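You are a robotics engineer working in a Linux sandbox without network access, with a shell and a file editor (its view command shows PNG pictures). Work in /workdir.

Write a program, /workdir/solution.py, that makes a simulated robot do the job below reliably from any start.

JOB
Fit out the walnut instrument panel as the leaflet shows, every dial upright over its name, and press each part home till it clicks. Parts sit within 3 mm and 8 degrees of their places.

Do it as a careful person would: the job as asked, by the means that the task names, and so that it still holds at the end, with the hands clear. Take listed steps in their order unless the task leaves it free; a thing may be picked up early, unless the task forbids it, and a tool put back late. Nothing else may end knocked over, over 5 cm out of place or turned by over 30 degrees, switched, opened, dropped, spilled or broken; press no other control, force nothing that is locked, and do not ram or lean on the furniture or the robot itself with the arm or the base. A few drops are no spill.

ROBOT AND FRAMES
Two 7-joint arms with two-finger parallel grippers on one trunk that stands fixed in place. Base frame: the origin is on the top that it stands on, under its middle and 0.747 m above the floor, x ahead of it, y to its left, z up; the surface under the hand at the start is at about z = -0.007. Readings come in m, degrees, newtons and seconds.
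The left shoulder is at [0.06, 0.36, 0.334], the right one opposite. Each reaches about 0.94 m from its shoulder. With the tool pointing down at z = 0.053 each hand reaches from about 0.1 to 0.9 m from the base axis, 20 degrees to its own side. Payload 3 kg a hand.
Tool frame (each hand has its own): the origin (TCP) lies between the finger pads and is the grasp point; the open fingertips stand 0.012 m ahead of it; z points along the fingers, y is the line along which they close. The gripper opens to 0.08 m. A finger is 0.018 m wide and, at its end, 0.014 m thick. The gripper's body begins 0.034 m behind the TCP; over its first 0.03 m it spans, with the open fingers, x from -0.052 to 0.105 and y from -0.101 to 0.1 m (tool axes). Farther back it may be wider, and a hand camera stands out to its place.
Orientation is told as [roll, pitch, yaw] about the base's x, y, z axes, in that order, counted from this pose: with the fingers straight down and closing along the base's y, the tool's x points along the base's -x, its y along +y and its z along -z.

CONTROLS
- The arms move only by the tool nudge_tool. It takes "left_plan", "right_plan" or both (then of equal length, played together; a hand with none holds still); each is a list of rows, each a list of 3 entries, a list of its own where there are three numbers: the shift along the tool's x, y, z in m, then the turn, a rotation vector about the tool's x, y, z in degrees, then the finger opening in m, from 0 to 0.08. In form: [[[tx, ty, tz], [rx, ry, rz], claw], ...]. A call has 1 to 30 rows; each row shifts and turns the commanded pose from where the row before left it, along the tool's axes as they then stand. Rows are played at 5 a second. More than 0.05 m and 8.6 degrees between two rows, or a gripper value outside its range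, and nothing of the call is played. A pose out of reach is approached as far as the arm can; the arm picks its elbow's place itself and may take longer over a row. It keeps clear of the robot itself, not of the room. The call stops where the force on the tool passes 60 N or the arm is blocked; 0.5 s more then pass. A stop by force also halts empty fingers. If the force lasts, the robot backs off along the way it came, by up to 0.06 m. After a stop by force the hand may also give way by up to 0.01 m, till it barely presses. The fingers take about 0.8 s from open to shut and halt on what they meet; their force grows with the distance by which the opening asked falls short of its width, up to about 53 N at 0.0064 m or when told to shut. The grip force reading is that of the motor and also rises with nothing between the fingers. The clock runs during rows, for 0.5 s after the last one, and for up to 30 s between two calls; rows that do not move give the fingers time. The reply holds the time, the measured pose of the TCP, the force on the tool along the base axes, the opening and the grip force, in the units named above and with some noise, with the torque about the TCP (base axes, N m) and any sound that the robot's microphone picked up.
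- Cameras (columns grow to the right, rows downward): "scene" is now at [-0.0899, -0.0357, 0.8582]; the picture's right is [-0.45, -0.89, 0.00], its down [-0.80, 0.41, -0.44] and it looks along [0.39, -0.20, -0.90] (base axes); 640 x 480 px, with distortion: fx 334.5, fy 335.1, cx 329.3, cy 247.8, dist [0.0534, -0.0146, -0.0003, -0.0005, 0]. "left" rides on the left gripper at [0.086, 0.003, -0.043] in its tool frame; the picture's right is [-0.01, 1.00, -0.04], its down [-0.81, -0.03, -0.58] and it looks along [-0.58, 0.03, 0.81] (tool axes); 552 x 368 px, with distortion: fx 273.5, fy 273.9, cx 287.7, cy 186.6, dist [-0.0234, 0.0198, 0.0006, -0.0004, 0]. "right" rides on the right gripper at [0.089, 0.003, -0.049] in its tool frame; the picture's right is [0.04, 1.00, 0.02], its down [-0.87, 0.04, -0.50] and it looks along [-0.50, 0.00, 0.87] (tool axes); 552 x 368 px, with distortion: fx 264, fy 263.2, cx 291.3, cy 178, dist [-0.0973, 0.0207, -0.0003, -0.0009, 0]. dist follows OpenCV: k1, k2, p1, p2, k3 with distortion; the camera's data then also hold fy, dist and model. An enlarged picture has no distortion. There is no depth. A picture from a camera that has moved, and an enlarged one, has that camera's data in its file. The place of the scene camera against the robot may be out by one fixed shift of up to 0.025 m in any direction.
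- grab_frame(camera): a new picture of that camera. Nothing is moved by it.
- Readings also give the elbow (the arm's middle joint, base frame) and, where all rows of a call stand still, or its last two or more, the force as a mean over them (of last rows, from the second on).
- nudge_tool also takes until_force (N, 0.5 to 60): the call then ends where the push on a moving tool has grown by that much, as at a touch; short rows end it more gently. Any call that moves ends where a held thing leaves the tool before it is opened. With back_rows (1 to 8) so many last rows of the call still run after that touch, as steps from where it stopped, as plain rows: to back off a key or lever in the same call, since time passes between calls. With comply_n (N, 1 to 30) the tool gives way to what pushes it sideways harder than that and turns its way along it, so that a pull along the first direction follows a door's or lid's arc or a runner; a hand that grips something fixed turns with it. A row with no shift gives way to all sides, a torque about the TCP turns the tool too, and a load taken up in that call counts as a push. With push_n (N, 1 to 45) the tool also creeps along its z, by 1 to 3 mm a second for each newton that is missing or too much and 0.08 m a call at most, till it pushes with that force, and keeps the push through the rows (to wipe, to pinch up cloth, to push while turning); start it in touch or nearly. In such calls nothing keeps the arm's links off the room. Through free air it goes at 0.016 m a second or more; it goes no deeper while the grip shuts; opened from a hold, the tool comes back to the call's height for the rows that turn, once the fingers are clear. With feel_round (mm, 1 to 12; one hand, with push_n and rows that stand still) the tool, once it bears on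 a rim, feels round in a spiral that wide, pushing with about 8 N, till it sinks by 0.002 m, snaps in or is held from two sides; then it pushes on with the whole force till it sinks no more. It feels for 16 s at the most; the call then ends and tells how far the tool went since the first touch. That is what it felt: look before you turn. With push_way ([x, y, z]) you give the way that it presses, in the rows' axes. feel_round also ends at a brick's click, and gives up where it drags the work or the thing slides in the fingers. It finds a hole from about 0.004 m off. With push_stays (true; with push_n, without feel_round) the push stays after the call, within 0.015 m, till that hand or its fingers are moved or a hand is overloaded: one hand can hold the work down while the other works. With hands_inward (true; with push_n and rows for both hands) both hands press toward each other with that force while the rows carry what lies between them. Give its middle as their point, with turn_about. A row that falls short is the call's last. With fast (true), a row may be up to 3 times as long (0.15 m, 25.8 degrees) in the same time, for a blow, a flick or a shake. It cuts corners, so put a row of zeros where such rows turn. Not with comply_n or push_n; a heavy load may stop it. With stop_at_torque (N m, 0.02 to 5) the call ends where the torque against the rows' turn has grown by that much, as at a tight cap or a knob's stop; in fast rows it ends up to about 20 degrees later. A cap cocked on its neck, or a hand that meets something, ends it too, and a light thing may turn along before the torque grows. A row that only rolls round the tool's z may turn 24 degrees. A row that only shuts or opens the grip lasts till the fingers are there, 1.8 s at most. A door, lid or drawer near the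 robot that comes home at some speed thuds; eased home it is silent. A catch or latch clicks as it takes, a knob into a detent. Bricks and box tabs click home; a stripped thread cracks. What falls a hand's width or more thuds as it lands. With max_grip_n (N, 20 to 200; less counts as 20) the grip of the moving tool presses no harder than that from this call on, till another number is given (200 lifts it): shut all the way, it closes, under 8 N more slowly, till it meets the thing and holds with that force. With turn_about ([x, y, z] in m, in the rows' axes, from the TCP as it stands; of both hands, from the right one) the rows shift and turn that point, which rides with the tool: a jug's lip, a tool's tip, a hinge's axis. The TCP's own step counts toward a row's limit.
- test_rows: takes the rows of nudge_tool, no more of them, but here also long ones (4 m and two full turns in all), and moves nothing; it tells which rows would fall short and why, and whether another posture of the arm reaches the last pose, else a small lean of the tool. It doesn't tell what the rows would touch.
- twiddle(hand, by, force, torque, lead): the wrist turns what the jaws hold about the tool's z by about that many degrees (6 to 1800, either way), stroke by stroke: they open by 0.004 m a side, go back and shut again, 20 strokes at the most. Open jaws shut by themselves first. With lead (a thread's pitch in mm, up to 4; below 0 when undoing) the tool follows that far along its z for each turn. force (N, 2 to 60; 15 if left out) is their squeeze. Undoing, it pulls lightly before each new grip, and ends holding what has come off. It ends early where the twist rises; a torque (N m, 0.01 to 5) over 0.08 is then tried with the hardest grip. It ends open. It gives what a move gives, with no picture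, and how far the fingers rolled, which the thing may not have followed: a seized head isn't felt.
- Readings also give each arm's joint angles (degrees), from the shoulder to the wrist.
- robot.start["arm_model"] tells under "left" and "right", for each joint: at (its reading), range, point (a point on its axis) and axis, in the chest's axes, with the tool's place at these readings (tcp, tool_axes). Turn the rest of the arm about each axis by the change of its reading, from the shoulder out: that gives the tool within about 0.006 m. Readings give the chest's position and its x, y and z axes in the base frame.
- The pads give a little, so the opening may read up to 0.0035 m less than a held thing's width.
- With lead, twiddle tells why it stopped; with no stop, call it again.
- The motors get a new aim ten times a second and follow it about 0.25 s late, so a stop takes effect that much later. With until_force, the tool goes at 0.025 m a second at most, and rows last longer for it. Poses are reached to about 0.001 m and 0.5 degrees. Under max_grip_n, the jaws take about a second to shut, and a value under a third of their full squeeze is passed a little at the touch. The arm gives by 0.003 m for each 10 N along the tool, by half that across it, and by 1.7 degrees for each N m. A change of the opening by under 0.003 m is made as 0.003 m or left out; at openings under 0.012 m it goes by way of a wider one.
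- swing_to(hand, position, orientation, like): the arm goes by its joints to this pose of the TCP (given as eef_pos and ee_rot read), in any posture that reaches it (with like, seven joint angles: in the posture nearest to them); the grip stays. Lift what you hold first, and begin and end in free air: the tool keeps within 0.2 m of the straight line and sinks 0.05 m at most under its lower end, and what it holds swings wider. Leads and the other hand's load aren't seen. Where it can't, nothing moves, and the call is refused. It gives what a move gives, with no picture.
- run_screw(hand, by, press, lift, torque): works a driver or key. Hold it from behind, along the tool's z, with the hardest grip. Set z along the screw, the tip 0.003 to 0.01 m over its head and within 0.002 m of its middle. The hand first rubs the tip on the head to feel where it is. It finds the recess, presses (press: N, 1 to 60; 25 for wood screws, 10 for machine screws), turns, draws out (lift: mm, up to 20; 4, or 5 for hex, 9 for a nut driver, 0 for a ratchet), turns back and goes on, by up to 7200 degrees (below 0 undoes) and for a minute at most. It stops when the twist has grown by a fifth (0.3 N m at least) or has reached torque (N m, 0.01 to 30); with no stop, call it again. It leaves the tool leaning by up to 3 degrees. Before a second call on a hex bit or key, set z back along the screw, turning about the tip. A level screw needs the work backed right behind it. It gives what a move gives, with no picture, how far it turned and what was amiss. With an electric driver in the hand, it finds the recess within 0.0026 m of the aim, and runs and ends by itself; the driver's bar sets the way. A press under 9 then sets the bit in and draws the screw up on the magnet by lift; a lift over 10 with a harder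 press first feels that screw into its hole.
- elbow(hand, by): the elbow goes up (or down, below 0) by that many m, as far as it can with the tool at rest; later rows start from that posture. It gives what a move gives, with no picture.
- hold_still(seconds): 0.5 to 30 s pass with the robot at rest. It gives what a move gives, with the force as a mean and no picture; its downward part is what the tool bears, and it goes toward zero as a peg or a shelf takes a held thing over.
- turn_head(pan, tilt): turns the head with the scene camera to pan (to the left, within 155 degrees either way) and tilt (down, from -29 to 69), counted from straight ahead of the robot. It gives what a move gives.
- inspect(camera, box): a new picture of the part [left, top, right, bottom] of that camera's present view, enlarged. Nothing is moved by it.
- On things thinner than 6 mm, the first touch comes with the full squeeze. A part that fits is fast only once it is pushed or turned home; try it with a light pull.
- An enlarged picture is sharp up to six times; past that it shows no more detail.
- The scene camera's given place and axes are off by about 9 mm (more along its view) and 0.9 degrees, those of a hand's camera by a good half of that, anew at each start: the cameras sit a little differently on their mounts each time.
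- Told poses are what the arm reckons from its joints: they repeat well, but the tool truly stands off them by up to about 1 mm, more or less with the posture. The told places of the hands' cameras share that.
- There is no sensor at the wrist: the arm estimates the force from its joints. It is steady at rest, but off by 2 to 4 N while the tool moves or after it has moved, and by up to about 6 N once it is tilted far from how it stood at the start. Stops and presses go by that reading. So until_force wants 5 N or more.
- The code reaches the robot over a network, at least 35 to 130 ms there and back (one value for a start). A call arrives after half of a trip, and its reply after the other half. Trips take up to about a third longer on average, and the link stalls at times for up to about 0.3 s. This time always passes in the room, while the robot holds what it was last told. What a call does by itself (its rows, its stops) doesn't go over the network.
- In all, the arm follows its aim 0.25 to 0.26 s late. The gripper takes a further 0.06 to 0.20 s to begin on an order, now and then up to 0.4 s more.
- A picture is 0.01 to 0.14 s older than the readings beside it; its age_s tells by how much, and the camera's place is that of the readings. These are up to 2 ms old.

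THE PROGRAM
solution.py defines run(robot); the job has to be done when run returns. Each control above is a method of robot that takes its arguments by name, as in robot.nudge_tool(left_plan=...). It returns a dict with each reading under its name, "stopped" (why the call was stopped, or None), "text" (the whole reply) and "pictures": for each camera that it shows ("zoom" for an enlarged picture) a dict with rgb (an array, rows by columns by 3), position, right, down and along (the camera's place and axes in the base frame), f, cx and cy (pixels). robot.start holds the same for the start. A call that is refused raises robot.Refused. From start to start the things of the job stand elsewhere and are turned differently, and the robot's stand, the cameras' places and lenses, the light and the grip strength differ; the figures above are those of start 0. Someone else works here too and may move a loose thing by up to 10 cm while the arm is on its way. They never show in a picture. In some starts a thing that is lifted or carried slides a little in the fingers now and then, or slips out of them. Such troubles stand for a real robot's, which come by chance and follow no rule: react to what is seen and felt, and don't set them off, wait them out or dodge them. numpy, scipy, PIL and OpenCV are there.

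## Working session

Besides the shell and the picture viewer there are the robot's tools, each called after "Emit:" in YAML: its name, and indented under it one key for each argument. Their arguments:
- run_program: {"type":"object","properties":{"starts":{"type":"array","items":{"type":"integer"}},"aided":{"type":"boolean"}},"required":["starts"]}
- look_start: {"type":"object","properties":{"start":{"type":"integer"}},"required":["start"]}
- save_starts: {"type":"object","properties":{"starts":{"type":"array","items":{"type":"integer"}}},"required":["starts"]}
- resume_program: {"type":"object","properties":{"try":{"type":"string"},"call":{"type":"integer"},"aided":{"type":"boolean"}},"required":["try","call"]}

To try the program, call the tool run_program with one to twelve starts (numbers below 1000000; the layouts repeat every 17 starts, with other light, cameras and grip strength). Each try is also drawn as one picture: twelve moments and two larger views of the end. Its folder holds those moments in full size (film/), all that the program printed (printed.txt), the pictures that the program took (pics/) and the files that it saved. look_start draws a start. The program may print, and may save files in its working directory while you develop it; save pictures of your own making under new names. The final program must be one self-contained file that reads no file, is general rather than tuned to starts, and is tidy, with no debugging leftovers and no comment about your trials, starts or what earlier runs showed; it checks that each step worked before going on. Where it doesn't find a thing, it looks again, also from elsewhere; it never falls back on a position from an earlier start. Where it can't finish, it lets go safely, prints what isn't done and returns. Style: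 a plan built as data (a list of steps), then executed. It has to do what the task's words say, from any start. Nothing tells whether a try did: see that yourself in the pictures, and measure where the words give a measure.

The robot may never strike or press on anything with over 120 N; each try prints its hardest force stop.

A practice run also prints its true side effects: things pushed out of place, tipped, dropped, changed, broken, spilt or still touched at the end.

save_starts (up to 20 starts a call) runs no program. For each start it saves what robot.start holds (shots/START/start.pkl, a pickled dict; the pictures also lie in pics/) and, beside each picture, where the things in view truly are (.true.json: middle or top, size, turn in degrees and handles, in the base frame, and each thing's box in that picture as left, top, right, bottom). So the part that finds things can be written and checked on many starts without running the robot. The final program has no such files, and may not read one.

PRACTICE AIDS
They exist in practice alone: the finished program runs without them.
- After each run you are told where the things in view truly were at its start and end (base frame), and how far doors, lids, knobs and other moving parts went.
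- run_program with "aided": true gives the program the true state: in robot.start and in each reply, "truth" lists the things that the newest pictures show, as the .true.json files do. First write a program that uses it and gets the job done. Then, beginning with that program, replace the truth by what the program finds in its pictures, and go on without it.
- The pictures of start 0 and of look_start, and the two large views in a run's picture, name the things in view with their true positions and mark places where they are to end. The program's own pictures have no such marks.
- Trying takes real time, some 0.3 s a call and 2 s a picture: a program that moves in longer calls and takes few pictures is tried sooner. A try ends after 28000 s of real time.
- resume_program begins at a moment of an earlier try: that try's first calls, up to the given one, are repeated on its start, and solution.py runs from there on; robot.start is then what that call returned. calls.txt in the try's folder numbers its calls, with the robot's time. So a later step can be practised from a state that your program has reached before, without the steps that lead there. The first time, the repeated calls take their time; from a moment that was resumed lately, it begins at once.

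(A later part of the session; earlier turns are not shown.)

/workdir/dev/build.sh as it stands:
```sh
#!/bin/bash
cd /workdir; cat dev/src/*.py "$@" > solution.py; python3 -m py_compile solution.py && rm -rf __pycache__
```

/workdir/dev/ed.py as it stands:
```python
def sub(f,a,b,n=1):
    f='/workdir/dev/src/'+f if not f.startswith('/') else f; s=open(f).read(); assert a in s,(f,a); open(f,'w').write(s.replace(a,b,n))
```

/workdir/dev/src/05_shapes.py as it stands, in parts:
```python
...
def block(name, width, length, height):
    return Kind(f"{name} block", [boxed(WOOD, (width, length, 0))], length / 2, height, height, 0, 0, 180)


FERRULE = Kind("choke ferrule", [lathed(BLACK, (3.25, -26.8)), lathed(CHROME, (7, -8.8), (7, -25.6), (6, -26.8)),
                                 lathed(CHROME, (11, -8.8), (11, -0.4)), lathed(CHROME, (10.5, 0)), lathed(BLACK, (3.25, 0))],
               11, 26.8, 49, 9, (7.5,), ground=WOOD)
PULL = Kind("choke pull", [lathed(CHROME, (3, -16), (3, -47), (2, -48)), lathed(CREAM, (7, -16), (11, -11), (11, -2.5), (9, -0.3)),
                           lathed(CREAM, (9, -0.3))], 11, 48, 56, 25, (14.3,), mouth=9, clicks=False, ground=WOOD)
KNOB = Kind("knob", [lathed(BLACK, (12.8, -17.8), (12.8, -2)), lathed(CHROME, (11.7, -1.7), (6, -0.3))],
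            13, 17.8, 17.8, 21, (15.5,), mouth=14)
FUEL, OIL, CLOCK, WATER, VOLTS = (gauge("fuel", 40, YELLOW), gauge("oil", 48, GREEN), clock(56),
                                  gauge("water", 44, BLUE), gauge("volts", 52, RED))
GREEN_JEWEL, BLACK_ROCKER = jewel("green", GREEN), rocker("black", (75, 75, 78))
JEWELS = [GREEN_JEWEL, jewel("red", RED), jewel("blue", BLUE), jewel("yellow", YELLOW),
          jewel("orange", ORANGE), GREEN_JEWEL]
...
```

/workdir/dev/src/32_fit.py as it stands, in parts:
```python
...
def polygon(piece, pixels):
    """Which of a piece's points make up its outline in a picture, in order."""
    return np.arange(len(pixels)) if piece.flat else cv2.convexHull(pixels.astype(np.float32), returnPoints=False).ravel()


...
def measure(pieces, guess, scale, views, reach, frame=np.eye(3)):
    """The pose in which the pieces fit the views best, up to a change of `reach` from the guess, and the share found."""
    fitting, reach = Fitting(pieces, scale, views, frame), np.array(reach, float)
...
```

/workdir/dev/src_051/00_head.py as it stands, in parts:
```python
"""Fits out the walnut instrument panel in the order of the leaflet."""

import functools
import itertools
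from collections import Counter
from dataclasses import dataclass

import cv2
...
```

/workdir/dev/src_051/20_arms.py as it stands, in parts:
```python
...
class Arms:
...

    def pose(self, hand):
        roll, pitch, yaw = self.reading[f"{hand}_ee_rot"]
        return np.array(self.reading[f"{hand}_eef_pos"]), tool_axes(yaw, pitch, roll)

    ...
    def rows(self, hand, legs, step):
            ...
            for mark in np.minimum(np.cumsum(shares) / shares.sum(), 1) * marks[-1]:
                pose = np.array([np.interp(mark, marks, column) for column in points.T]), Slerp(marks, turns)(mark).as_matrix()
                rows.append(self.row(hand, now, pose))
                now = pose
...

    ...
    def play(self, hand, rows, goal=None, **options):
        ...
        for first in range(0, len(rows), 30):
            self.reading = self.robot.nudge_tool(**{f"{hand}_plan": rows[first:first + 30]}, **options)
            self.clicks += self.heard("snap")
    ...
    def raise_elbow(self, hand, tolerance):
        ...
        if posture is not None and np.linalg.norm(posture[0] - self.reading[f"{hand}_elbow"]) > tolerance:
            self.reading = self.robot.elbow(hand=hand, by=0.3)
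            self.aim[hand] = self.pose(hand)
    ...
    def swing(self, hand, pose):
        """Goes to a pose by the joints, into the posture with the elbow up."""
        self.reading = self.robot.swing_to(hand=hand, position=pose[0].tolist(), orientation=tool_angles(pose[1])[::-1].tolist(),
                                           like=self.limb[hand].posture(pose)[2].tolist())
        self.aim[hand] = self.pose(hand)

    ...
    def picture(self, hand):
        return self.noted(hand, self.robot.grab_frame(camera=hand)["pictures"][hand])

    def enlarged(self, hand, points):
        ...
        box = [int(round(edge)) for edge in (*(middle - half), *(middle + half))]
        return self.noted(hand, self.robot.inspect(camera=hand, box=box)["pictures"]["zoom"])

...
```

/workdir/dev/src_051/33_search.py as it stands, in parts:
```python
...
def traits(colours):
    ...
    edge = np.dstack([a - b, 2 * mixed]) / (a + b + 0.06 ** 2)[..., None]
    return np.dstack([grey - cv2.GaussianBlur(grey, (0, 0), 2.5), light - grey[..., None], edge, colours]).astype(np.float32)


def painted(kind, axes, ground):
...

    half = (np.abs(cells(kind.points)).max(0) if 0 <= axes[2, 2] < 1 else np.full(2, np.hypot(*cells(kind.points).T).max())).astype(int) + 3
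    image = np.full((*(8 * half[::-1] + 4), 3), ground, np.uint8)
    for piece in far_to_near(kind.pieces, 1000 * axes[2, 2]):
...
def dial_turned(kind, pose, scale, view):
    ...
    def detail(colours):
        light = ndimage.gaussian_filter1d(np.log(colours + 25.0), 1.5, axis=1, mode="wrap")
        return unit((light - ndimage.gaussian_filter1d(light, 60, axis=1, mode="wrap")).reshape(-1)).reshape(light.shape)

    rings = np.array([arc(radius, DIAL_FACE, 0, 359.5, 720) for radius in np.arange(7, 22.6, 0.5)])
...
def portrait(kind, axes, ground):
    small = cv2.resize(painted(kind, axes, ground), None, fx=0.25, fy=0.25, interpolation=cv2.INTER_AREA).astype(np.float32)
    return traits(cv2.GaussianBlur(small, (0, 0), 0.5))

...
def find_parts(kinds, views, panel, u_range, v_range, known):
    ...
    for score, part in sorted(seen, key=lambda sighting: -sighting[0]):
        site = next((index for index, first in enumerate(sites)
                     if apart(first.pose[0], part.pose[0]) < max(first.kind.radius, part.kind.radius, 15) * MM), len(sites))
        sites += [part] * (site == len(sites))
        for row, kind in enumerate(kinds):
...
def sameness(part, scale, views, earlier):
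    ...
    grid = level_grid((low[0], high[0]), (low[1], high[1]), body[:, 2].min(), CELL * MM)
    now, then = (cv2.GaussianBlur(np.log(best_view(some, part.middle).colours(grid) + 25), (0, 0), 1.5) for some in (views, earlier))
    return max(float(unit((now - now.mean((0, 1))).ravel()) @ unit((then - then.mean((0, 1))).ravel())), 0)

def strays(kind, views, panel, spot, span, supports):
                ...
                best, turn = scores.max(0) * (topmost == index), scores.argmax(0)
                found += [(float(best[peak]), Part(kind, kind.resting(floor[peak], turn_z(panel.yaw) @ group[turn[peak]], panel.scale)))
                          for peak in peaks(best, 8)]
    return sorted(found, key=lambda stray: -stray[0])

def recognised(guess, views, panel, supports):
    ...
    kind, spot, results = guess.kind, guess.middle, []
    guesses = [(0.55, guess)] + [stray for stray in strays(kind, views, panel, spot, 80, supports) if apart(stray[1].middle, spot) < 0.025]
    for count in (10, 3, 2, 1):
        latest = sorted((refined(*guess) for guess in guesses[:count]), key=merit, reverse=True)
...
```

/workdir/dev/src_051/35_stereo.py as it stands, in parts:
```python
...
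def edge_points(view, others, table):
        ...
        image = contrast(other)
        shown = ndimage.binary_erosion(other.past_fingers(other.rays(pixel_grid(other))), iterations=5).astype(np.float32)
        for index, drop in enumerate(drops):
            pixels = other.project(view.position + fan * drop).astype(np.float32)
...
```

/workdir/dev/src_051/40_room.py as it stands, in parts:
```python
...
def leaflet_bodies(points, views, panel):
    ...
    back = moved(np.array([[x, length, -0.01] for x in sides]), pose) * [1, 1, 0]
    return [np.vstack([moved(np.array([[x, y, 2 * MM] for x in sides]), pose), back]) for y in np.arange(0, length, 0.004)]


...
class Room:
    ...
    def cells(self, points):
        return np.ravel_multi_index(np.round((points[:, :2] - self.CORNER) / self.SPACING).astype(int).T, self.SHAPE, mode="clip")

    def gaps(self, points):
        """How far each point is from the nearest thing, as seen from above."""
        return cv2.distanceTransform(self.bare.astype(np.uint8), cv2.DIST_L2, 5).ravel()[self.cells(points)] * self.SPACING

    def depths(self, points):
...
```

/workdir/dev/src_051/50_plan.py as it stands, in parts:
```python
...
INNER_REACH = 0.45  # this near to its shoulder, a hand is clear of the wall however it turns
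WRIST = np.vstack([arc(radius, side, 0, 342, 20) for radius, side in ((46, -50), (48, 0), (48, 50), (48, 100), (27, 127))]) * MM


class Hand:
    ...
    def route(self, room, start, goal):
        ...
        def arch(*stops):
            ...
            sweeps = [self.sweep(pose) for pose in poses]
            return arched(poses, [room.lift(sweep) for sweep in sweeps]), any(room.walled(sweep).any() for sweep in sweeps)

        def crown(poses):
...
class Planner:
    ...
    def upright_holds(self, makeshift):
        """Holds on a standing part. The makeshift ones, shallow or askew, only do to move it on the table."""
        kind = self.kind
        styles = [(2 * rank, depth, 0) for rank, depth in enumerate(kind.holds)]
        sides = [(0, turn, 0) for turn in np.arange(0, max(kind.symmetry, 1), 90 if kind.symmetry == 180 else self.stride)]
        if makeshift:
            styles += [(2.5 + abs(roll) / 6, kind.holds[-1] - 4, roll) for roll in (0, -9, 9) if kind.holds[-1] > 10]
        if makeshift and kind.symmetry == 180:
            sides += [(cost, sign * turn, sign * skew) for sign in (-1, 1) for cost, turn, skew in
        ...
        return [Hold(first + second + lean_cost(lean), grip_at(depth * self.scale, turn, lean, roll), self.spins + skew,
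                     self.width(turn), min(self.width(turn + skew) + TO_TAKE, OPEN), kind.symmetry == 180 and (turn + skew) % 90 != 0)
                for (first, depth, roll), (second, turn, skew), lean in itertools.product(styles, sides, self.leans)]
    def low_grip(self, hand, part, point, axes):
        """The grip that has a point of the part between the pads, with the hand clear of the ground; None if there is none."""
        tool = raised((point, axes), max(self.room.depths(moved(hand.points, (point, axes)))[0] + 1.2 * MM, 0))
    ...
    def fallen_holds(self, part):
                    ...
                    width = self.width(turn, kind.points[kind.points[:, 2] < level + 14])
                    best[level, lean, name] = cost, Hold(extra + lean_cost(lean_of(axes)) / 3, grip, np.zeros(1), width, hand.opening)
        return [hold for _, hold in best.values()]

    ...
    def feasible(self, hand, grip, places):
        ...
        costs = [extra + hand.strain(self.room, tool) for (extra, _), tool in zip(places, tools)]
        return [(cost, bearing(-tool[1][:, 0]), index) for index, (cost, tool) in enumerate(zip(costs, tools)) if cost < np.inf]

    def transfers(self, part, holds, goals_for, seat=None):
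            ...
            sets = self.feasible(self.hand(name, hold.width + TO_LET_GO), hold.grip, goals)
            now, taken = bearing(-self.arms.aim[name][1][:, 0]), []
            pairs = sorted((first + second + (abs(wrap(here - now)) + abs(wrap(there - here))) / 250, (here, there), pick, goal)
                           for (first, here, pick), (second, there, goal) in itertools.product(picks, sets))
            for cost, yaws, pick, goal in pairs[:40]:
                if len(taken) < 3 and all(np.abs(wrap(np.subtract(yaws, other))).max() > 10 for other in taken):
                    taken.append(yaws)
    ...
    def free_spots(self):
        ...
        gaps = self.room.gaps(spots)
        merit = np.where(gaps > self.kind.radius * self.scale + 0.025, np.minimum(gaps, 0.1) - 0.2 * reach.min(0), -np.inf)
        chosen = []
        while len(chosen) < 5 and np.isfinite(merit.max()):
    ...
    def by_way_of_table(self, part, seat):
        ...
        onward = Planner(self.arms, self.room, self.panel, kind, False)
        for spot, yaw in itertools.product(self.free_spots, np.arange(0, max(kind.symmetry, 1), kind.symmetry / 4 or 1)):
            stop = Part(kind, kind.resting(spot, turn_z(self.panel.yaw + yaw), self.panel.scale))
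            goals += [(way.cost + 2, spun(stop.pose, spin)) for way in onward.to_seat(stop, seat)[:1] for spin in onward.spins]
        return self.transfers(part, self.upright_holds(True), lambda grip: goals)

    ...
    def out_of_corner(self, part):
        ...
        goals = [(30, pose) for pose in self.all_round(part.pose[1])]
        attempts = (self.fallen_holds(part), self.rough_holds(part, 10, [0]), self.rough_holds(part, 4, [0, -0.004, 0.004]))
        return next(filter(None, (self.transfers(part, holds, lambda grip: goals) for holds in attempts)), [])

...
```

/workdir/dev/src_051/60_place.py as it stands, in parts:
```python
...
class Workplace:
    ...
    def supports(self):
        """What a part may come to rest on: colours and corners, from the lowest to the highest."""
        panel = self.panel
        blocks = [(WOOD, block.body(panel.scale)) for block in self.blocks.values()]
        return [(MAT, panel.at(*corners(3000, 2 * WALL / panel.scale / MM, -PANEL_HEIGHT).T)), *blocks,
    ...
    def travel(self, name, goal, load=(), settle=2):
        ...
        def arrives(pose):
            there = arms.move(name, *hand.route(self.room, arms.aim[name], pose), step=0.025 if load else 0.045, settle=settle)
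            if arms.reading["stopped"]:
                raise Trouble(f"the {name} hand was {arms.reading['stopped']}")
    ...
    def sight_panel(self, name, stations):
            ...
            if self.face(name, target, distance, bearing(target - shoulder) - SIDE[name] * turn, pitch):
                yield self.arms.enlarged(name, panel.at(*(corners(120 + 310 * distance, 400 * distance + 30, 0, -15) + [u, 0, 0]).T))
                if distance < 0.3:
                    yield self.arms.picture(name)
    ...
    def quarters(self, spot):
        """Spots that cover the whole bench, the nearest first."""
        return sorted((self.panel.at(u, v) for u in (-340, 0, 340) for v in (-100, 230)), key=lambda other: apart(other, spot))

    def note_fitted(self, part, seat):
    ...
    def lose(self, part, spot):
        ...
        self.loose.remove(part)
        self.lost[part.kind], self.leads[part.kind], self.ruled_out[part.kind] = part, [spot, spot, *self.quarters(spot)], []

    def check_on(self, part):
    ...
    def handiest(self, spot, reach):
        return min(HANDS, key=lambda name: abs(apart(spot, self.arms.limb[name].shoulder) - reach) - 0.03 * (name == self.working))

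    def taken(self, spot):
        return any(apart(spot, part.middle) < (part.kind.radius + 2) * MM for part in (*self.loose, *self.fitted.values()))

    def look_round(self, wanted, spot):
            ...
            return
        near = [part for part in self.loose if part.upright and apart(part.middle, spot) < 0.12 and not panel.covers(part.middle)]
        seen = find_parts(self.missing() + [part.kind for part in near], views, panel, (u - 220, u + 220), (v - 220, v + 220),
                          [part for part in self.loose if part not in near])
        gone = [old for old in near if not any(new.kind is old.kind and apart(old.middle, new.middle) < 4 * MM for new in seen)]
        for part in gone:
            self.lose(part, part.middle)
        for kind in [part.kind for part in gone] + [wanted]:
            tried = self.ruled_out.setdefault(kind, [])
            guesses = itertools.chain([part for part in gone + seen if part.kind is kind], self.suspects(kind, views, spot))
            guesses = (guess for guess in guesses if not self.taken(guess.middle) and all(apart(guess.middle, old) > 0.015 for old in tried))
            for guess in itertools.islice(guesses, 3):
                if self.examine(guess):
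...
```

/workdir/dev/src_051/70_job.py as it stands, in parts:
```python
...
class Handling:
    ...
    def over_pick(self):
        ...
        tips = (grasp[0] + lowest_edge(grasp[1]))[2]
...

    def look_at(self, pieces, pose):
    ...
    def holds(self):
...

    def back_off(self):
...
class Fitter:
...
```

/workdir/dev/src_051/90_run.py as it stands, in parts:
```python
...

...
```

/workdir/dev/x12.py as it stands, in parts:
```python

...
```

```bash
cd /workdir && python3 - <<'EOF'
exec(open('dev/ed.py').read())
f='05_shapes.py'
s=open('dev/src/'+f).read(); a=s.index('FERRULE = Kind'); b=s.index('FUEL, OIL, CLOCK')
sub(f,s[a:b],'''FERRULE = Kind("choke ferrule",
               [lathed(BLACK, (3.25, -26.8)), lathed(CHROME, (7, -8.8), (7, -25.6), (6, -26.8)),
                lathed(CHROME, (11, -8.8), (11, -0.4)), lathed(CHROME, (10.5, 0)), lathed(BLACK, (3.25, 0))],
               radius=11, length=26.8, stands=49, seated=9, holds=(7.5,), ground=WOOD)
PULL = Kind("choke pull",
            [lathed(CHROME, (3, -16), (3, -47), (2, -48)), lathed(CREAM, (7, -16), (11, -11), (11, -2.5), (9, -0.3)),
             lathed(CREAM, (9, -0.3))],
            radius=11, length=48, stands=56, seated=25, holds=(14.3,), mouth=9, clicks=False, ground=WOOD)
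KNOB = Kind("knob", [lathed(BLACK, (12.8, -17.8), (12.8, -2)), lathed(CHROME, (11.7, -1.7), (6, -0.3))],
            radius=13, length=17.8, stands=17.8, seated=21, holds=(15.5,), mouth=14)
''')
sub(f,'length / 2, height, height, 0, 0, 180)','length / 2, height, height, 0, (), 180)')

f='20_arms.py'
sub(f,'''                pose = np.array([np.interp(mark, marks, column) for column in points.T]), Slerp(marks, turns)(mark).as_matrix()
''','''                position = np.array([np.interp(mark, marks, column) for column in points.T])
                pose = position, Slerp(marks, turns)(mark).as_matrix()
''')
sub(f,'''    def pose(self, hand):
''','''    def call(self, control, **arguments):
        try:
            return control(**arguments)
        except self.robot.Refused as refusal:
            raise Trouble(f"the robot refused: {refusal}") from refusal

    def pose(self, hand):
''')
sub(f,'self.robot.nudge_tool(**{f"{hand}_plan": rows[first:first + 30]}, **options)','self.call(self.robot.nudge_tool, **{f"{hand}_plan": rows[first:first + 30]}, **options)')
sub(f,'self.robot.elbow(hand=hand, by=0.3)','self.call(self.robot.elbow, hand=hand, by=0.3)',2)
sub(f,'''        self.reading = self.robot.swing_to(hand=hand, position=pose[0].tolist(), orientation=tool_angles(pose[1])[::-1].tolist(),
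                                           like=self.limb[hand].posture(pose)[2].tolist())
''','''        angles, joints = tool_angles(pose[1])[::-1], self.limb[hand].posture(pose)[2]
        self.reading = self.call(self.robot.swing_to, hand=hand, position=pose[0].tolist(),
                                 orientation=angles.tolist(), like=joints.tolist())
''')
sub(f,'self.robot.grab_frame(camera=hand)','self.call(self.robot.grab_frame, camera=hand)')
sub(f,'self.robot.inspect(camera=hand, box=box)','self.call(self.robot.inspect, camera=hand, box=box)')

f='32_fit.py'
sub(f,'''    return np.arange(len(pixels)) if piece.flat else cv2.convexHull(pixels.astype(np.float32), returnPoints=False).ravel()
''','''    if piece.flat:
        return np.arange(len(pixels))
    return cv2.convexHull(pixels.astype(np.float32), returnPoints=False).ravel()
''')
sub(f,'The pose in which the pieces fit the views best, up to a change of `reach` from the guess, and the share found.','The pose within `reach` of the guess in which the pieces fit the views best, and the share of edges found.')

f='33_search.py'
sub(f,'''    return np.dstack([grey - cv2.GaussianBlur(grey, (0, 0), 2.5), light - grey[..., None], edge, colours]).astype(np.float32)
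''','''    shade = grey - cv2.GaussianBlur(grey, (0, 0), 2.5)
    return np.dstack([shade, light - grey[..., None], edge, colours]).astype(np.float32)
''')
sub(f,'''    half = (np.abs(cells(kind.points)).max(0) if 0 <= axes[2, 2] < 1 else np.full(2, np.hypot(*cells(kind.points).T).max())).astype(int) + 3
''','''    outline, lying = cells(kind.points), 0 <= axes[2, 2] < 1
    half = (np.abs(outline).max(0) if lying else np.full(2, np.hypot(*outline.T).max())).astype(int) + 3
''')
sub(f,'''        return unit((light - ndimage.gaussian_filter1d(light, 60, axis=1, mode="wrap")).reshape(-1)).reshape(light.shape)
''','''        light -= ndimage.gaussian_filter1d(light, 60, axis=1, mode="wrap")
        return unit(light.ravel()).reshape(light.shape)
''')
sub(f,'''interpolation=cv2.INTER_AREA).astype(np.float32)
    return traits(cv2.GaussianBlur(small, (0, 0), 0.5))''','''interpolation=cv2.INTER_AREA)
    return traits(cv2.GaussianBlur(small.astype(np.float32), (0, 0), 0.5))''')
sub(f,'''        site = next((index for index, first in enumerate(sites)
                     if apart(first.pose[0], part.pose[0]) < max(first.kind.radius, part.kind.radius, 15) * MM), len(sites))
''','''        shared = (index for index, first in enumerate(sites)
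                  if apart(first.pose[0], part.pose[0]) < max(first.kind.radius, part.kind.radius, 15) * MM)
        site = next(shared, len(sites))
''')
sub(f,'(0, 0), 1.5) for some in (views, earlier))','(0, 0), 1.5)\n                 for some in (views, earlier))')
sub(f,'''                found += [(float(best[peak]), Part(kind, kind.resting(floor[peak], turn_z(panel.yaw) @ group[turn[peak]], panel.scale)))
                          for peak in peaks(best, 8)]
''','''                for peak in peaks(best, 8):
                    pose = kind.resting(floor[peak], turn_z(panel.yaw) @ group[turn[peak]], panel.scale)
                    found.append((float(best[peak]), Part(kind, pose)))
''')
sub(f,'''    guesses = [(0.55, guess)] + [stray for stray in strays(kind, views, panel, spot, 80, supports) if apart(stray[1].middle, spot) < 0.025]
''','''    guesses = [(0.55, guess), *strays(kind, views, panel, spot, 80, supports)]
    guesses = [(score, part) for score, part in guesses if apart(part.middle, spot) < 0.025]
''')

f='35_stereo.py'
sub(f,'''        shown = ndimage.binary_erosion(other.past_fingers(other.rays(pixel_grid(other))), iterations=5).astype(np.float32)
''','''        shown = other.past_fingers(other.rays(pixel_grid(other)))
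        shown = ndimage.binary_erosion(shown, iterations=5).astype(np.float32)
''')

f='40_room.py'
sub(f,'pose), back]) for y in np.arange(0, length, 0.004)]','pose), back])\n            for y in np.arange(0, length, 0.004)]')
sub(f,'''        return np.ravel_multi_index(np.round((points[:, :2] - self.CORNER) / self.SPACING).astype(int).T, self.SHAPE, mode="clip")
''','''        indices = np.round((points[:, :2] - self.CORNER) / self.SPACING).astype(int)
        return np.ravel_multi_index(indices.T, self.SHAPE, mode="clip")
''')
sub(f,'''        return cv2.distanceTransform(self.bare.astype(np.uint8), cv2.DIST_L2, 5).ravel()[self.cells(points)] * self.SPACING
''','''        distances = cv2.distanceTransform(self.bare.astype(np.uint8), cv2.DIST_L2, 5)
        return distances.ravel()[self.cells(points)] * self.SPACING
''')

f='50_plan.py'
sub(f,'342, 20) for radius, side','342, 20)\n                   for radius, side')
sub(f,'''            return arched(poses, [room.lift(sweep) for sweep in sweeps]), any(room.walled(sweep).any() for sweep in sweeps)
''','''            return arched(poses, [room.lift(sweep) for sweep in sweeps]), room.walled(np.vstack(sweeps)).any()
''')
sub(f,'''        sides = [(0, turn, 0) for turn in np.arange(0, max(kind.symmetry, 1), 90 if kind.symmetry == 180 else self.stride)]
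''','''        sides = [(0, turn, 0) for turn in np.arange(0, max(kind.symmetry, 1), 90 if oblong else self.stride)]
''')
sub(f,'''        kind = self.kind
        styles =''','''        kind, oblong = self.kind, self.kind.symmetry == 180
        styles =''')
sub(f,'if makeshift and kind.symmetry == 180:','if makeshift and oblong:')
sub(f,'OPEN), kind.symmetry == 180 and (turn + skew)','OPEN), oblong and (turn + skew)')
sub(f,'The grip that has a point of the part between the pads, with the hand clear of the ground; None if there is none.','The grip that has a point of the part between the pads and the hand clear of the ground, or None.')
sub(f,'''                    best[level, lean, name] = cost, Hold(extra + lean_cost(lean_of(axes)) / 3, grip, np.zeros(1), width, hand.opening)
''','''                    hold = Hold(extra + lean_cost(lean_of(axes)) / 3, grip, np.zeros(1), width, hand.opening)
                    best[level, lean, name] = cost, hold
''')
sub(f,'index) for index, (cost, tool) in','index)\n                for index, (cost, tool) in')
sub(f,'''            pairs = sorted((first + second + (abs(wrap(here - now)) + abs(wrap(there - here))) / 250, (here, there), pick, goal)
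                           for (first, here, pick), (second, there, goal) in itertools.product(picks, sets))
            for cost, yaws, pick, goal in pairs[:40]:
''','''            for (first, here, pick), (second, there, goal) in itertools.product(picks, sets):
                turning = abs(wrap(here - now)) + abs(wrap(there - here))
                pairs.append((first + second + turning / 250, (here, there), pick, goal))
            for cost, yaws, pick, goal in sorted(pairs)[:40]:
''')
sub(f,'now, taken = bearing(-self.arms.aim[name][1][:, 0]), []','now, pairs, taken = bearing(-self.arms.aim[name][1][:, 0]), [], []')
sub(f,'''        merit = np.where(gaps > self.kind.radius * self.scale + 0.025, np.minimum(gaps, 0.1) - 0.2 * reach.min(0), -np.inf)
''','''        merit = np.minimum(gaps, 0.1) - 0.2 * reach.min(0)
        merit[gaps <= self.kind.radius * self.scale + 0.025] = -np.inf
''')
sub(f,'''        for spot, yaw in itertools.product(self.free_spots, np.arange(0, max(kind.symmetry, 1), kind.symmetry / 4 or 1)):
''','''        yaws = np.arange(0, max(kind.symmetry, 1), kind.symmetry / 4 or 1)
        for spot, yaw in itertools.product(self.free_spots, yaws):
''')
sub(f,'''            goals += [(way.cost + 2, spun(stop.pose, spin)) for way in onward.to_seat(stop, seat)[:1] for spin in onward.spins]
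''','''            for way in onward.to_seat(stop, seat)[:1]:
                goals += [(way.cost + 2, spun(stop.pose, spin)) for spin in onward.spins]
''')
sub(f,'''        attempts = (self.fallen_holds(part), self.rough_holds(part, 10, [0]), self.rough_holds(part, 4, [0, -0.004, 0.004]))
''','''        coarse, fine = self.rough_holds(part, 10, [0]), self.rough_holds(part, 4, [0, -0.004, 0.004])
        attempts = (self.fallen_holds(part), coarse, fine)
''')

f='60_place.py'
sub(f,'''            there = arms.move(name, *hand.route(self.room, arms.aim[name], pose), step=0.025 if load else 0.045, settle=settle)
''','''            legs = hand.route(self.room, arms.aim[name], pose)
            there = arms.move(name, *legs, step=0.025 if load else 0.045, settle=settle)
''')
sub(f,'''                yield self.arms.enlarged(name, panel.at(*(corners(120 + 310 * distance, 400 * distance + 30, 0, -15) + [u, 0, 0]).T))
''','''                region = corners(120 + 310 * distance, 400 * distance + 30, 0, -15) + [u, 0, 0]
                yield self.arms.enlarged(name, panel.at(*region.T))
''')
sub(f,'''        panel = self.panel
        self.fixtures = shoulder_bodies(self.arms.limb.values()) + panel_bodies''','''        panel, limbs = self.panel, self.arms.limb.values()
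        self.fixtures = shoulder_bodies(limbs) + panel_bodies''')
sub(f,'''        return sorted((self.panel.at(u, v) for u in (-340, 0, 340) for v in (-100, 230)), key=lambda other: apart(other, spot))
''','''        spots = [self.panel.at(u, v) for u in (-340, 0, 340) for v in (-100, 230)]
        return sorted(spots, key=lambda other: apart(other, spot))
''')
sub(f,'''        self.lost[part.kind], self.leads[part.kind], self.ruled_out[part.kind] = part, [spot, spot, *self.quarters(spot)], []
''','''        self.lost[part.kind] = part
        self.leads[part.kind] = [spot, spot, *self.quarters(spot)]
        self.ruled_out[part.kind] = []
''')
sub(f,'''        return min(HANDS, key=lambda name: abs(apart(spot, self.arms.limb[name].shoulder) - reach) - 0.03 * (name == self.working))
''','''        def awkwardness(name):
            return abs(apart(spot, self.arms.limb[name].shoulder) - reach) - 0.03 * (name == self.working)

        return min(HANDS, key=awkwardness)
''')
sub(f,'''        return any(apart(spot, part.middle) < (part.kind.radius + 2) * MM for part in (*self.loose, *self.fitted.values()))
''','''        parts = (*self.loose, *self.fitted.values())
        return any(apart(spot, part.middle) < (part.kind.radius + 2) * MM for part in parts)
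''')
sub(f,'''        near = [part for part in self.loose if part.upright and apart(part.middle, spot) < 0.12 and not panel.covers(part.middle)]
        seen = find_parts(self.missing() + [part.kind for part in near], views, panel, (u - 220, u + 220), (v - 220, v + 220),
                          [part for part in self.loose if part not in near])
        gone = [old for old in near if not any(new.kind is old.kind and apart(old.middle, new.middle) < 4 * MM for new in seen)]
''','''        near = [part for part in self.loose
                if part.upright and apart(part.middle, spot) < 0.12 and not panel.covers(part.middle)]
        seen = find_parts(self.missing() + [part.kind for part in near], views, panel,
                          (u - 220, u + 220), (v - 220, v + 220), [part for part in self.loose if part not in near])
        gone = [old for old in near
                if not any(new.kind is old.kind and apart(old.middle, new.middle) < 4 * MM for new in seen)]
''')
sub(f,'''            guesses = itertools.chain([part for part in gone + seen if part.kind is kind], self.suspects(kind, views, spot))
            guesses = (guess for guess in guesses if not self.taken(guess.middle) and all(apart(guess.middle, old) > 0.015 for old in tried))
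''','''            standing = [part for part in gone + seen if part.kind is kind]
            guesses = (guess for guess in itertools.chain(standing, self.suspects(kind, views, spot))
                       if not self.taken(guess.middle) and all(apart(guess.middle, old) > 0.015 for old in tried))
''')

f='70_job.py'
sub(f,'''        return map(unhindered, (self.steep_over(grasp, top), raised(grasp, max(top[2] + 0.02, self.panel.table + 0.05) - tips)))
''','''        close = raised(grasp, max(top[2] + 0.02, self.panel.table + 0.05) - tips)
        return map(unhindered, (self.steep_over(grasp, top), close))
''')
sub(f,'''        return self.arms.squeezes(self.name) and (width > 4 * MM if self.hold.rough else abs(width - self.hold.width) < 2.5 * MM)
''','''        fits = width > 4 * MM if self.hold.rough else abs(width - self.hold.width) < 2.5 * MM
        return fits and self.arms.squeezes(self.name)
''')
sub(f,'''            pose, agreement = located(Part(kind, resting), self.panel.scale, [self.look_at(kind.head, resting)], (1, 1, 8))
''','''            view = self.look_at(kind.head, resting)
            pose, agreement = located(Part(kind, resting), self.panel.scale, [view], (1, 1, 8))
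''')
sub(f,'Presses a part home that was let go in its seat; tells whether it lay there. If not, it is looked for afresh.','Presses a part home in its seat; tells whether it lay there. If not, it is looked for afresh.')
EOF
dev/build.sh; grep -nE '.{121,}' solution.py; python3 - <<'EOF'
import re
s=open('/workdir/solution.py').read()
print([s[:m.start()].count('\n') for m in re.finditer(r'\n{4,}',s)], [s[:m.start()].count('\n') for m in re.finditer(r'[^\n]\n{1,2}(def |class |# -----)',s) if not s[:m.start()+1].split('\n')[-1].startswith(('@','#'))], [m.start() for m in re.finditer(r' +\n',s)])
EOF
grep -n "#" solution.py | cut -c1-170
```

```text
2148:            planners = {part: Planner(self.arms, place.room_without(part), place.panel, kind, np.isinf(effort)) for part in group}
[872] [] []
86:# ---------------------------------------------------------------- the kit
87:# Measures of the kit are nominal millimetres; all of them share one scale, which is measured.
88:# A part's own origin is the middle of its top; z points up and y to the top of its dial.
131:    radius: float               # half its width between the fingers
132:    length: float               # from its top to its foot
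133:    stands: float               # its top over the table, as it is laid out
134:    seated: float               # its top over the panel, once it is home
135:    holds: tuple                # how far below its top the fingertips may reach, the surest hold first
136:    symmetry: float = 0.0       # the turn after which it looks the same; 0 for a round part
137:    mouth: float = 0.0          # how far over the panel its seat begins
138:    clicks: bool = True         # whether its seat has a catch; the choke pull slides freely in its ferrule
139:    tint: tuple = None          # the colour that tells it from its like, and how far up its face that shows
141:    cues: tuple = ("shade",)    # what it is known by, beside its edges
243:# ---------------------------------------------------------------- pictures
302:    room = None     # where given, what stands in it hides what lies behind
405:# ---------------------------------------------------------------- kinematics
482:# ---------------------------------------------------------------- arms
486:SIGHT = np.array([-0.375, 0.0, 0.927])      # tool axes: the middle of what a hand camera sees past the fingers
642:# ---------------------------------------------------------------- the panel
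643:# On the panel, u runs to the right, v towards the dials' tops and w up from its face.
755:# ---------------------------------------------------------------- measuring a part
878:# ---------------------------------------------------------------- finding the parts
880:CELL = 1.25     # nominal millimetres in a cell of a map of the bench
975:    pose: tuple     # the middle of its top, and its axes
1121:# ---------------------------------------------------------------- what stands on the bench
1180:# ---------------------------------------------------------------- free room
1181:# A body is an array of points; it stands for their outline from above, filled up to the highest of them.
1183:WALL = 0.425        # metres behind the middle of the panel
1184:TALLEST = 0.3       # nothing on the bench is taller
1250:    WIDENINGS = (3, 3, 5, 5, 9)                     # these add up to margins of 2, 4, 8, 12 and 20 mm
1251:    CROWDING = (np.inf, 3.0, 1.5, 0.6, 0.25)        # what it costs to come within each of them
1328:# ---------------------------------------------------------------- choosing poses
1336:PALM = 0.031        # how far behind the TCP the gripper's body begins
1337:INNER_REACH = 0.45  # this near to its shoulder, a hand is clear of the wall however it turns
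1413:TO_TAKE, TO_LET_GO = 0.011, 0.006       # how much wider than a part the fingers open
1420:    grip: tuple         # the tool's pose in the part's own frame
1421:    spins: np.ndarray   # how far the grip may be turned about the part when it is taken
1424:    rough: bool = False  # whether the part may turn as the fingers close
1435:    goal: tuple         # the part's pose as it is let go
1436:    seat: tuple         # None for a goal on the table
1639:# ---------------------------------------------------------------- the workplace
1641:SCAN = [(360, -70, 42), (260, -70, 42), (260, -10, 34), (360, -10, 34),      # u and v of the camera, the hand's pitch
1660:        self.working = None         # the hand that is not parked
1661:        self.first_views = []       # the bench before anything was moved
1662:        self.lost = {}              # by kind: a missing part as it last stood
1663:        self.leads = {}             # by kind: spots near which a missing part may be, the likeliest first
1664:        self.ruled_out = {}         # by kind: spots at which it was looked for in vain
1924:# ---------------------------------------------------------------- handling the parts
1926:FIRM = 52.0                                 # the hardest press, in newtons
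1927:GIVE = np.array([0.2, 0.2, 0.28]) * MM      # how far the arm yields to each newton
1928:LOOSE = 1.5                                 # how far from home a part lies on its catch, in nominal millimetres
2128:        self.effort = np.inf        # the highest cost of a way that is worth trying for now
2129:        self.failed = []            # hands and poses in which something went wrong
2130:        self.attempts = Counter()   # for each part and its seat
2217:# ---------------------------------------------------------------- the plan
2226:    stage: int          # the steps of one stage may be taken in any order
```

```bash
cd /workdir && python3 - <<'EOF'
exec(open('dev/ed.py').read())
import glob
sub('70_job.py','''            planners = {part: Planner(self.arms, place.room_without(part), place.panel, kind, np.isinf(effort)) for part in group}
''','''            planners = {part: Planner(self.arms, place.room_without(part), place.panel, kind, np.isinf(effort))
                        for part in group}
''')
f='90_run.py'
sub(f,'def execute(plan, fitter, refused):','def execute(plan, fitter):')
sub(f,'except (Trouble, refused) as trouble','except Trouble as trouble')
sub(f,', robot.Refused)',')',2)
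sub('00_head.py','"""Fits out the walnut instrument panel in the order of the leaflet."""','''"""Fits out the walnut instrument panel in the order of the leaflet.

The hand cameras survey the bench: the panel's holes give its place and correct the cameras' mounts, and the parts
are found by their shapes and colours. Each part is then measured from close by, taken, lowered into its seat by
touch and pressed home. A part that has been moved or has slipped away is looked for and taken again.
The plan and its execution stand at the end of this file.
"""''')
files=sorted(glob.glob('dev/src/*.py'))
for p in files:
    s=open(p).read().strip('\n'); open(p,'w').write(s+('\n' if p==files[-1] else '\n\n\n'))
open('dev/x12.py','w').write('''
# dev: go on with later stages whatever happens
def execute(plan, fitter, _old=execute):
    for stage in sorted({s.stage for s in plan}): _old([s for s in plan if s.stage==stage],fitter)
''')
EOF
dev/build.sh; grep -nE '.{121,}' solution.py; wc -l solution.py; python3 dev/t24.py 051_start75 050_start68; python3 dev/t34.py 051_start75 19 38 | cut -c1-100; python3 dev/t40.py | head -3; grep -n "open(\|truth\|pickle\|print(" solution.py
```

```text
2269 solution.py
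051_start75 31s clock L46:9.8; rocker relay Rt0/-6s-11:5.2
050_start68 33s rocker relay Rt0/2:3.5; rocker relay Rt0/10:6.7; rocker relay Rt45/-30:12.4
19 choke ferrule FOUND 0.84/77/-81/x 0.84/77/-81/x 0.83/77/-81/x 0.20/77/106/x 0.26/76/164/x 0.25/78
38 knob FOUND 0.27/180/108/x 0.74/84/-42/x 0.26/180/146/x 0.59/95/138/x 0.25/89/-126/x 0.26/91/53/x 
seat 0 []
rights 0 []
corner 6 [('r', 46, True), ('r', 46, True), ('r', 46, True), ('r', 47, True), ('r', 47, True), ('r', 47, True)]
2202:                print(f"Not done: the {kind.name} was pressed firmly in its seat but has not clicked.")
2269:            print(f"Not done: {step.title} ({step.hindrance}).")Traceback (most recent call last):
  File "/workdir/dev/t40.py", line 24, in <module>
    print(s,q.kind.name,W.panel.local(q.middle).round(),n,len(ok),[o[1:] for o in sorted(ok)[:6]],'%.0fs'%(time.time()-t0),flush=True)
    ~~~~~^^^^^^^^^^^^^^^^^^^^^^^^^^^^^^^^^^^^^^^^^^^^^^^^^^^^^^^^^^^^^^^^^^^^^^^^^^^^^^^^^^^^^^^^^^^^^^^^^^^^^^^^^^^^^^^^^^^^^^^^^^^^^
BrokenPipeError: [Errno 32] Broken pipe
Exception ignored on flushing sys.stdout:
BrokenPipeError: [Errno 32] Broken pipe
```

```bash
cd /workdir; cp -r dev/src dev/src_052; md5sum solution.py
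```

```text
0a4c2f2c1258fbf5793d423cf7f6f499  solution.py
```

Emit:
run_program:
  starts: [76]

```text
start 76: the program ran to its end; ended at 981 s after 532 calls; force stops 1, the hardest at 60 N; side effects: none; picture: runs/052_start76/film.png
truly, at the start (base frame, m): cream choke pull middle [0.493, 0.042, 0.025], turned 137.0 degrees; fuel gauge middle [0.415, 0.106, 0.012], turned -97.0 degrees; oil gauge middle [0.481, 0.258, 0.017], turned -100.0 degrees; water gauge middle [0.18, 0.122, 0.014], turned -62.0 degrees; green warning jewel middle [0.265, -0.501, 0.018], turned 44.0 degrees; red warning jewel middle [0.267, -0.549, 0.018], turned -14.0 degrees; blue warning jewel middle [0.313, -0.596, 0.018], turned 30.0 degrees; yellow warning jewel middle [0.31, -0.547, 0.018], turned 171.0 degrees; orange warning jewel middle [0.308, -0.499, 0.018], turned 116.0 degrees; green warning jewel middle [0.27, -0.598, 0.018], turned -152.0 degrees; black dash rocker middle [0.45, -0.456, 0.008], turned -76.0 degrees; red dash rocker middle [0.452, -0.571, 0.008], turned -98.0 degrees; black dash rocker middle [0.436, -0.518, 0.008], turned -113.0 degrees; black dash rocker middle [0.561, -0.469, 0.008], turned -141.0 degrees; chrome choke ferrule middle [0.536, 0.045, 0.029], turned 135.0 degrees; fluted dash knob middle [0.586, -0.515, 0.0], turned -81.0 degrees
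truly, at the end (base frame, m): cream choke pull middle [0.273, -0.186, 0.067], turned 137.0 degrees; fuel gauge middle [0.377, -0.021, 0.055], turned -89.0 degrees; oil gauge middle [0.378, -0.103, 0.051], turned -89.0 degrees; dash clock middle [0.38, -0.185, 0.047], turned -89.0 degrees; water gauge middle [0.381, -0.267, 0.053], turned -88.0 degrees; volt gauge middle [0.382, -0.349, 0.049], turned -89.0 degrees; green warning jewel middle [0.325, -0.39, 0.063], turned 105.0 degrees; red warning jewel middle [0.319, -0.063, 0.063], turned 30.0 degrees; blue warning jewel middle [0.321, -0.145, 0.063], turned 45.0 degrees; yellow warning jewel middle [0.322, -0.227, 0.063], turned -114.0 degrees; orange warning jewel middle [0.323, -0.309, 0.063], turned -155.0 degrees; green warning jewel middle [0.318, 0.019, 0.063], turned -138.0 degrees; black dash rocker middle [0.274, -0.248, 0.062], turned 91.0 degrees; red dash rocker middle [0.272, -0.125, 0.062], turned -89.0 degrees; black dash rocker middle [0.271, -0.063, 0.062], turned -89.0 degrees; black dash rocker middle [0.275, -0.309, 0.062], turned -89.0 degrees
```

```bash
cd /workdir && ls runs/052_start76 runs/052_start76/film; ls runs/052_start76/pics | tail -4; sed -n '60,66p' runs/052_start76/calls.txt | cut -c1-200; grep -ci snap runs/052_start76/calls.txt; grep -i "limit" runs/052_start76/calls.txt | cut -c1-250; python3 -c "
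from PIL import Image; import glob
for f in sorted(glob.glob('runs/052_start76/film/*'))[-3:]: print(f, Image.open(f).size)"
```

```text
runs/052_start76:
calls.txt
film
film.png
pics
printed.txt
solution.py

runs/052_start76/film:
00_0s.png
01_38s.png
02_65s.png
03_125s.png
04_170s.png
05_244s.png
06_314s.png
07_433s.png
08_539s.png
09_746s.png
10_880s.png
11_981s.png
567_zoom.json
567_zoom.png
571_zoom.json
571_zoom.png
60 71.4 s nudge_tool
61 71.5 s inspect
62 74.6 s nudge_tool
63 74.7 s inspect
64 78.0 s nudge_tool
65 78.1 s inspect
66 100.3 s nudge_tool
0
runs/052_start76/film/09_746s.png (640, 400)
runs/052_start76/film/10_880s.png (640, 400)
runs/052_start76/film/11_981s.png (640, 400)
```

View /workdir/runs/052_start76/film/11_981s.png

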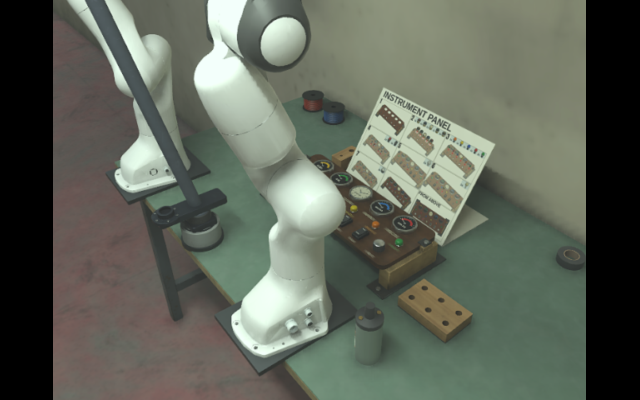

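```bash
cd /workdir; dev/build.sh dev/log.py
```

```text
(no output)
```

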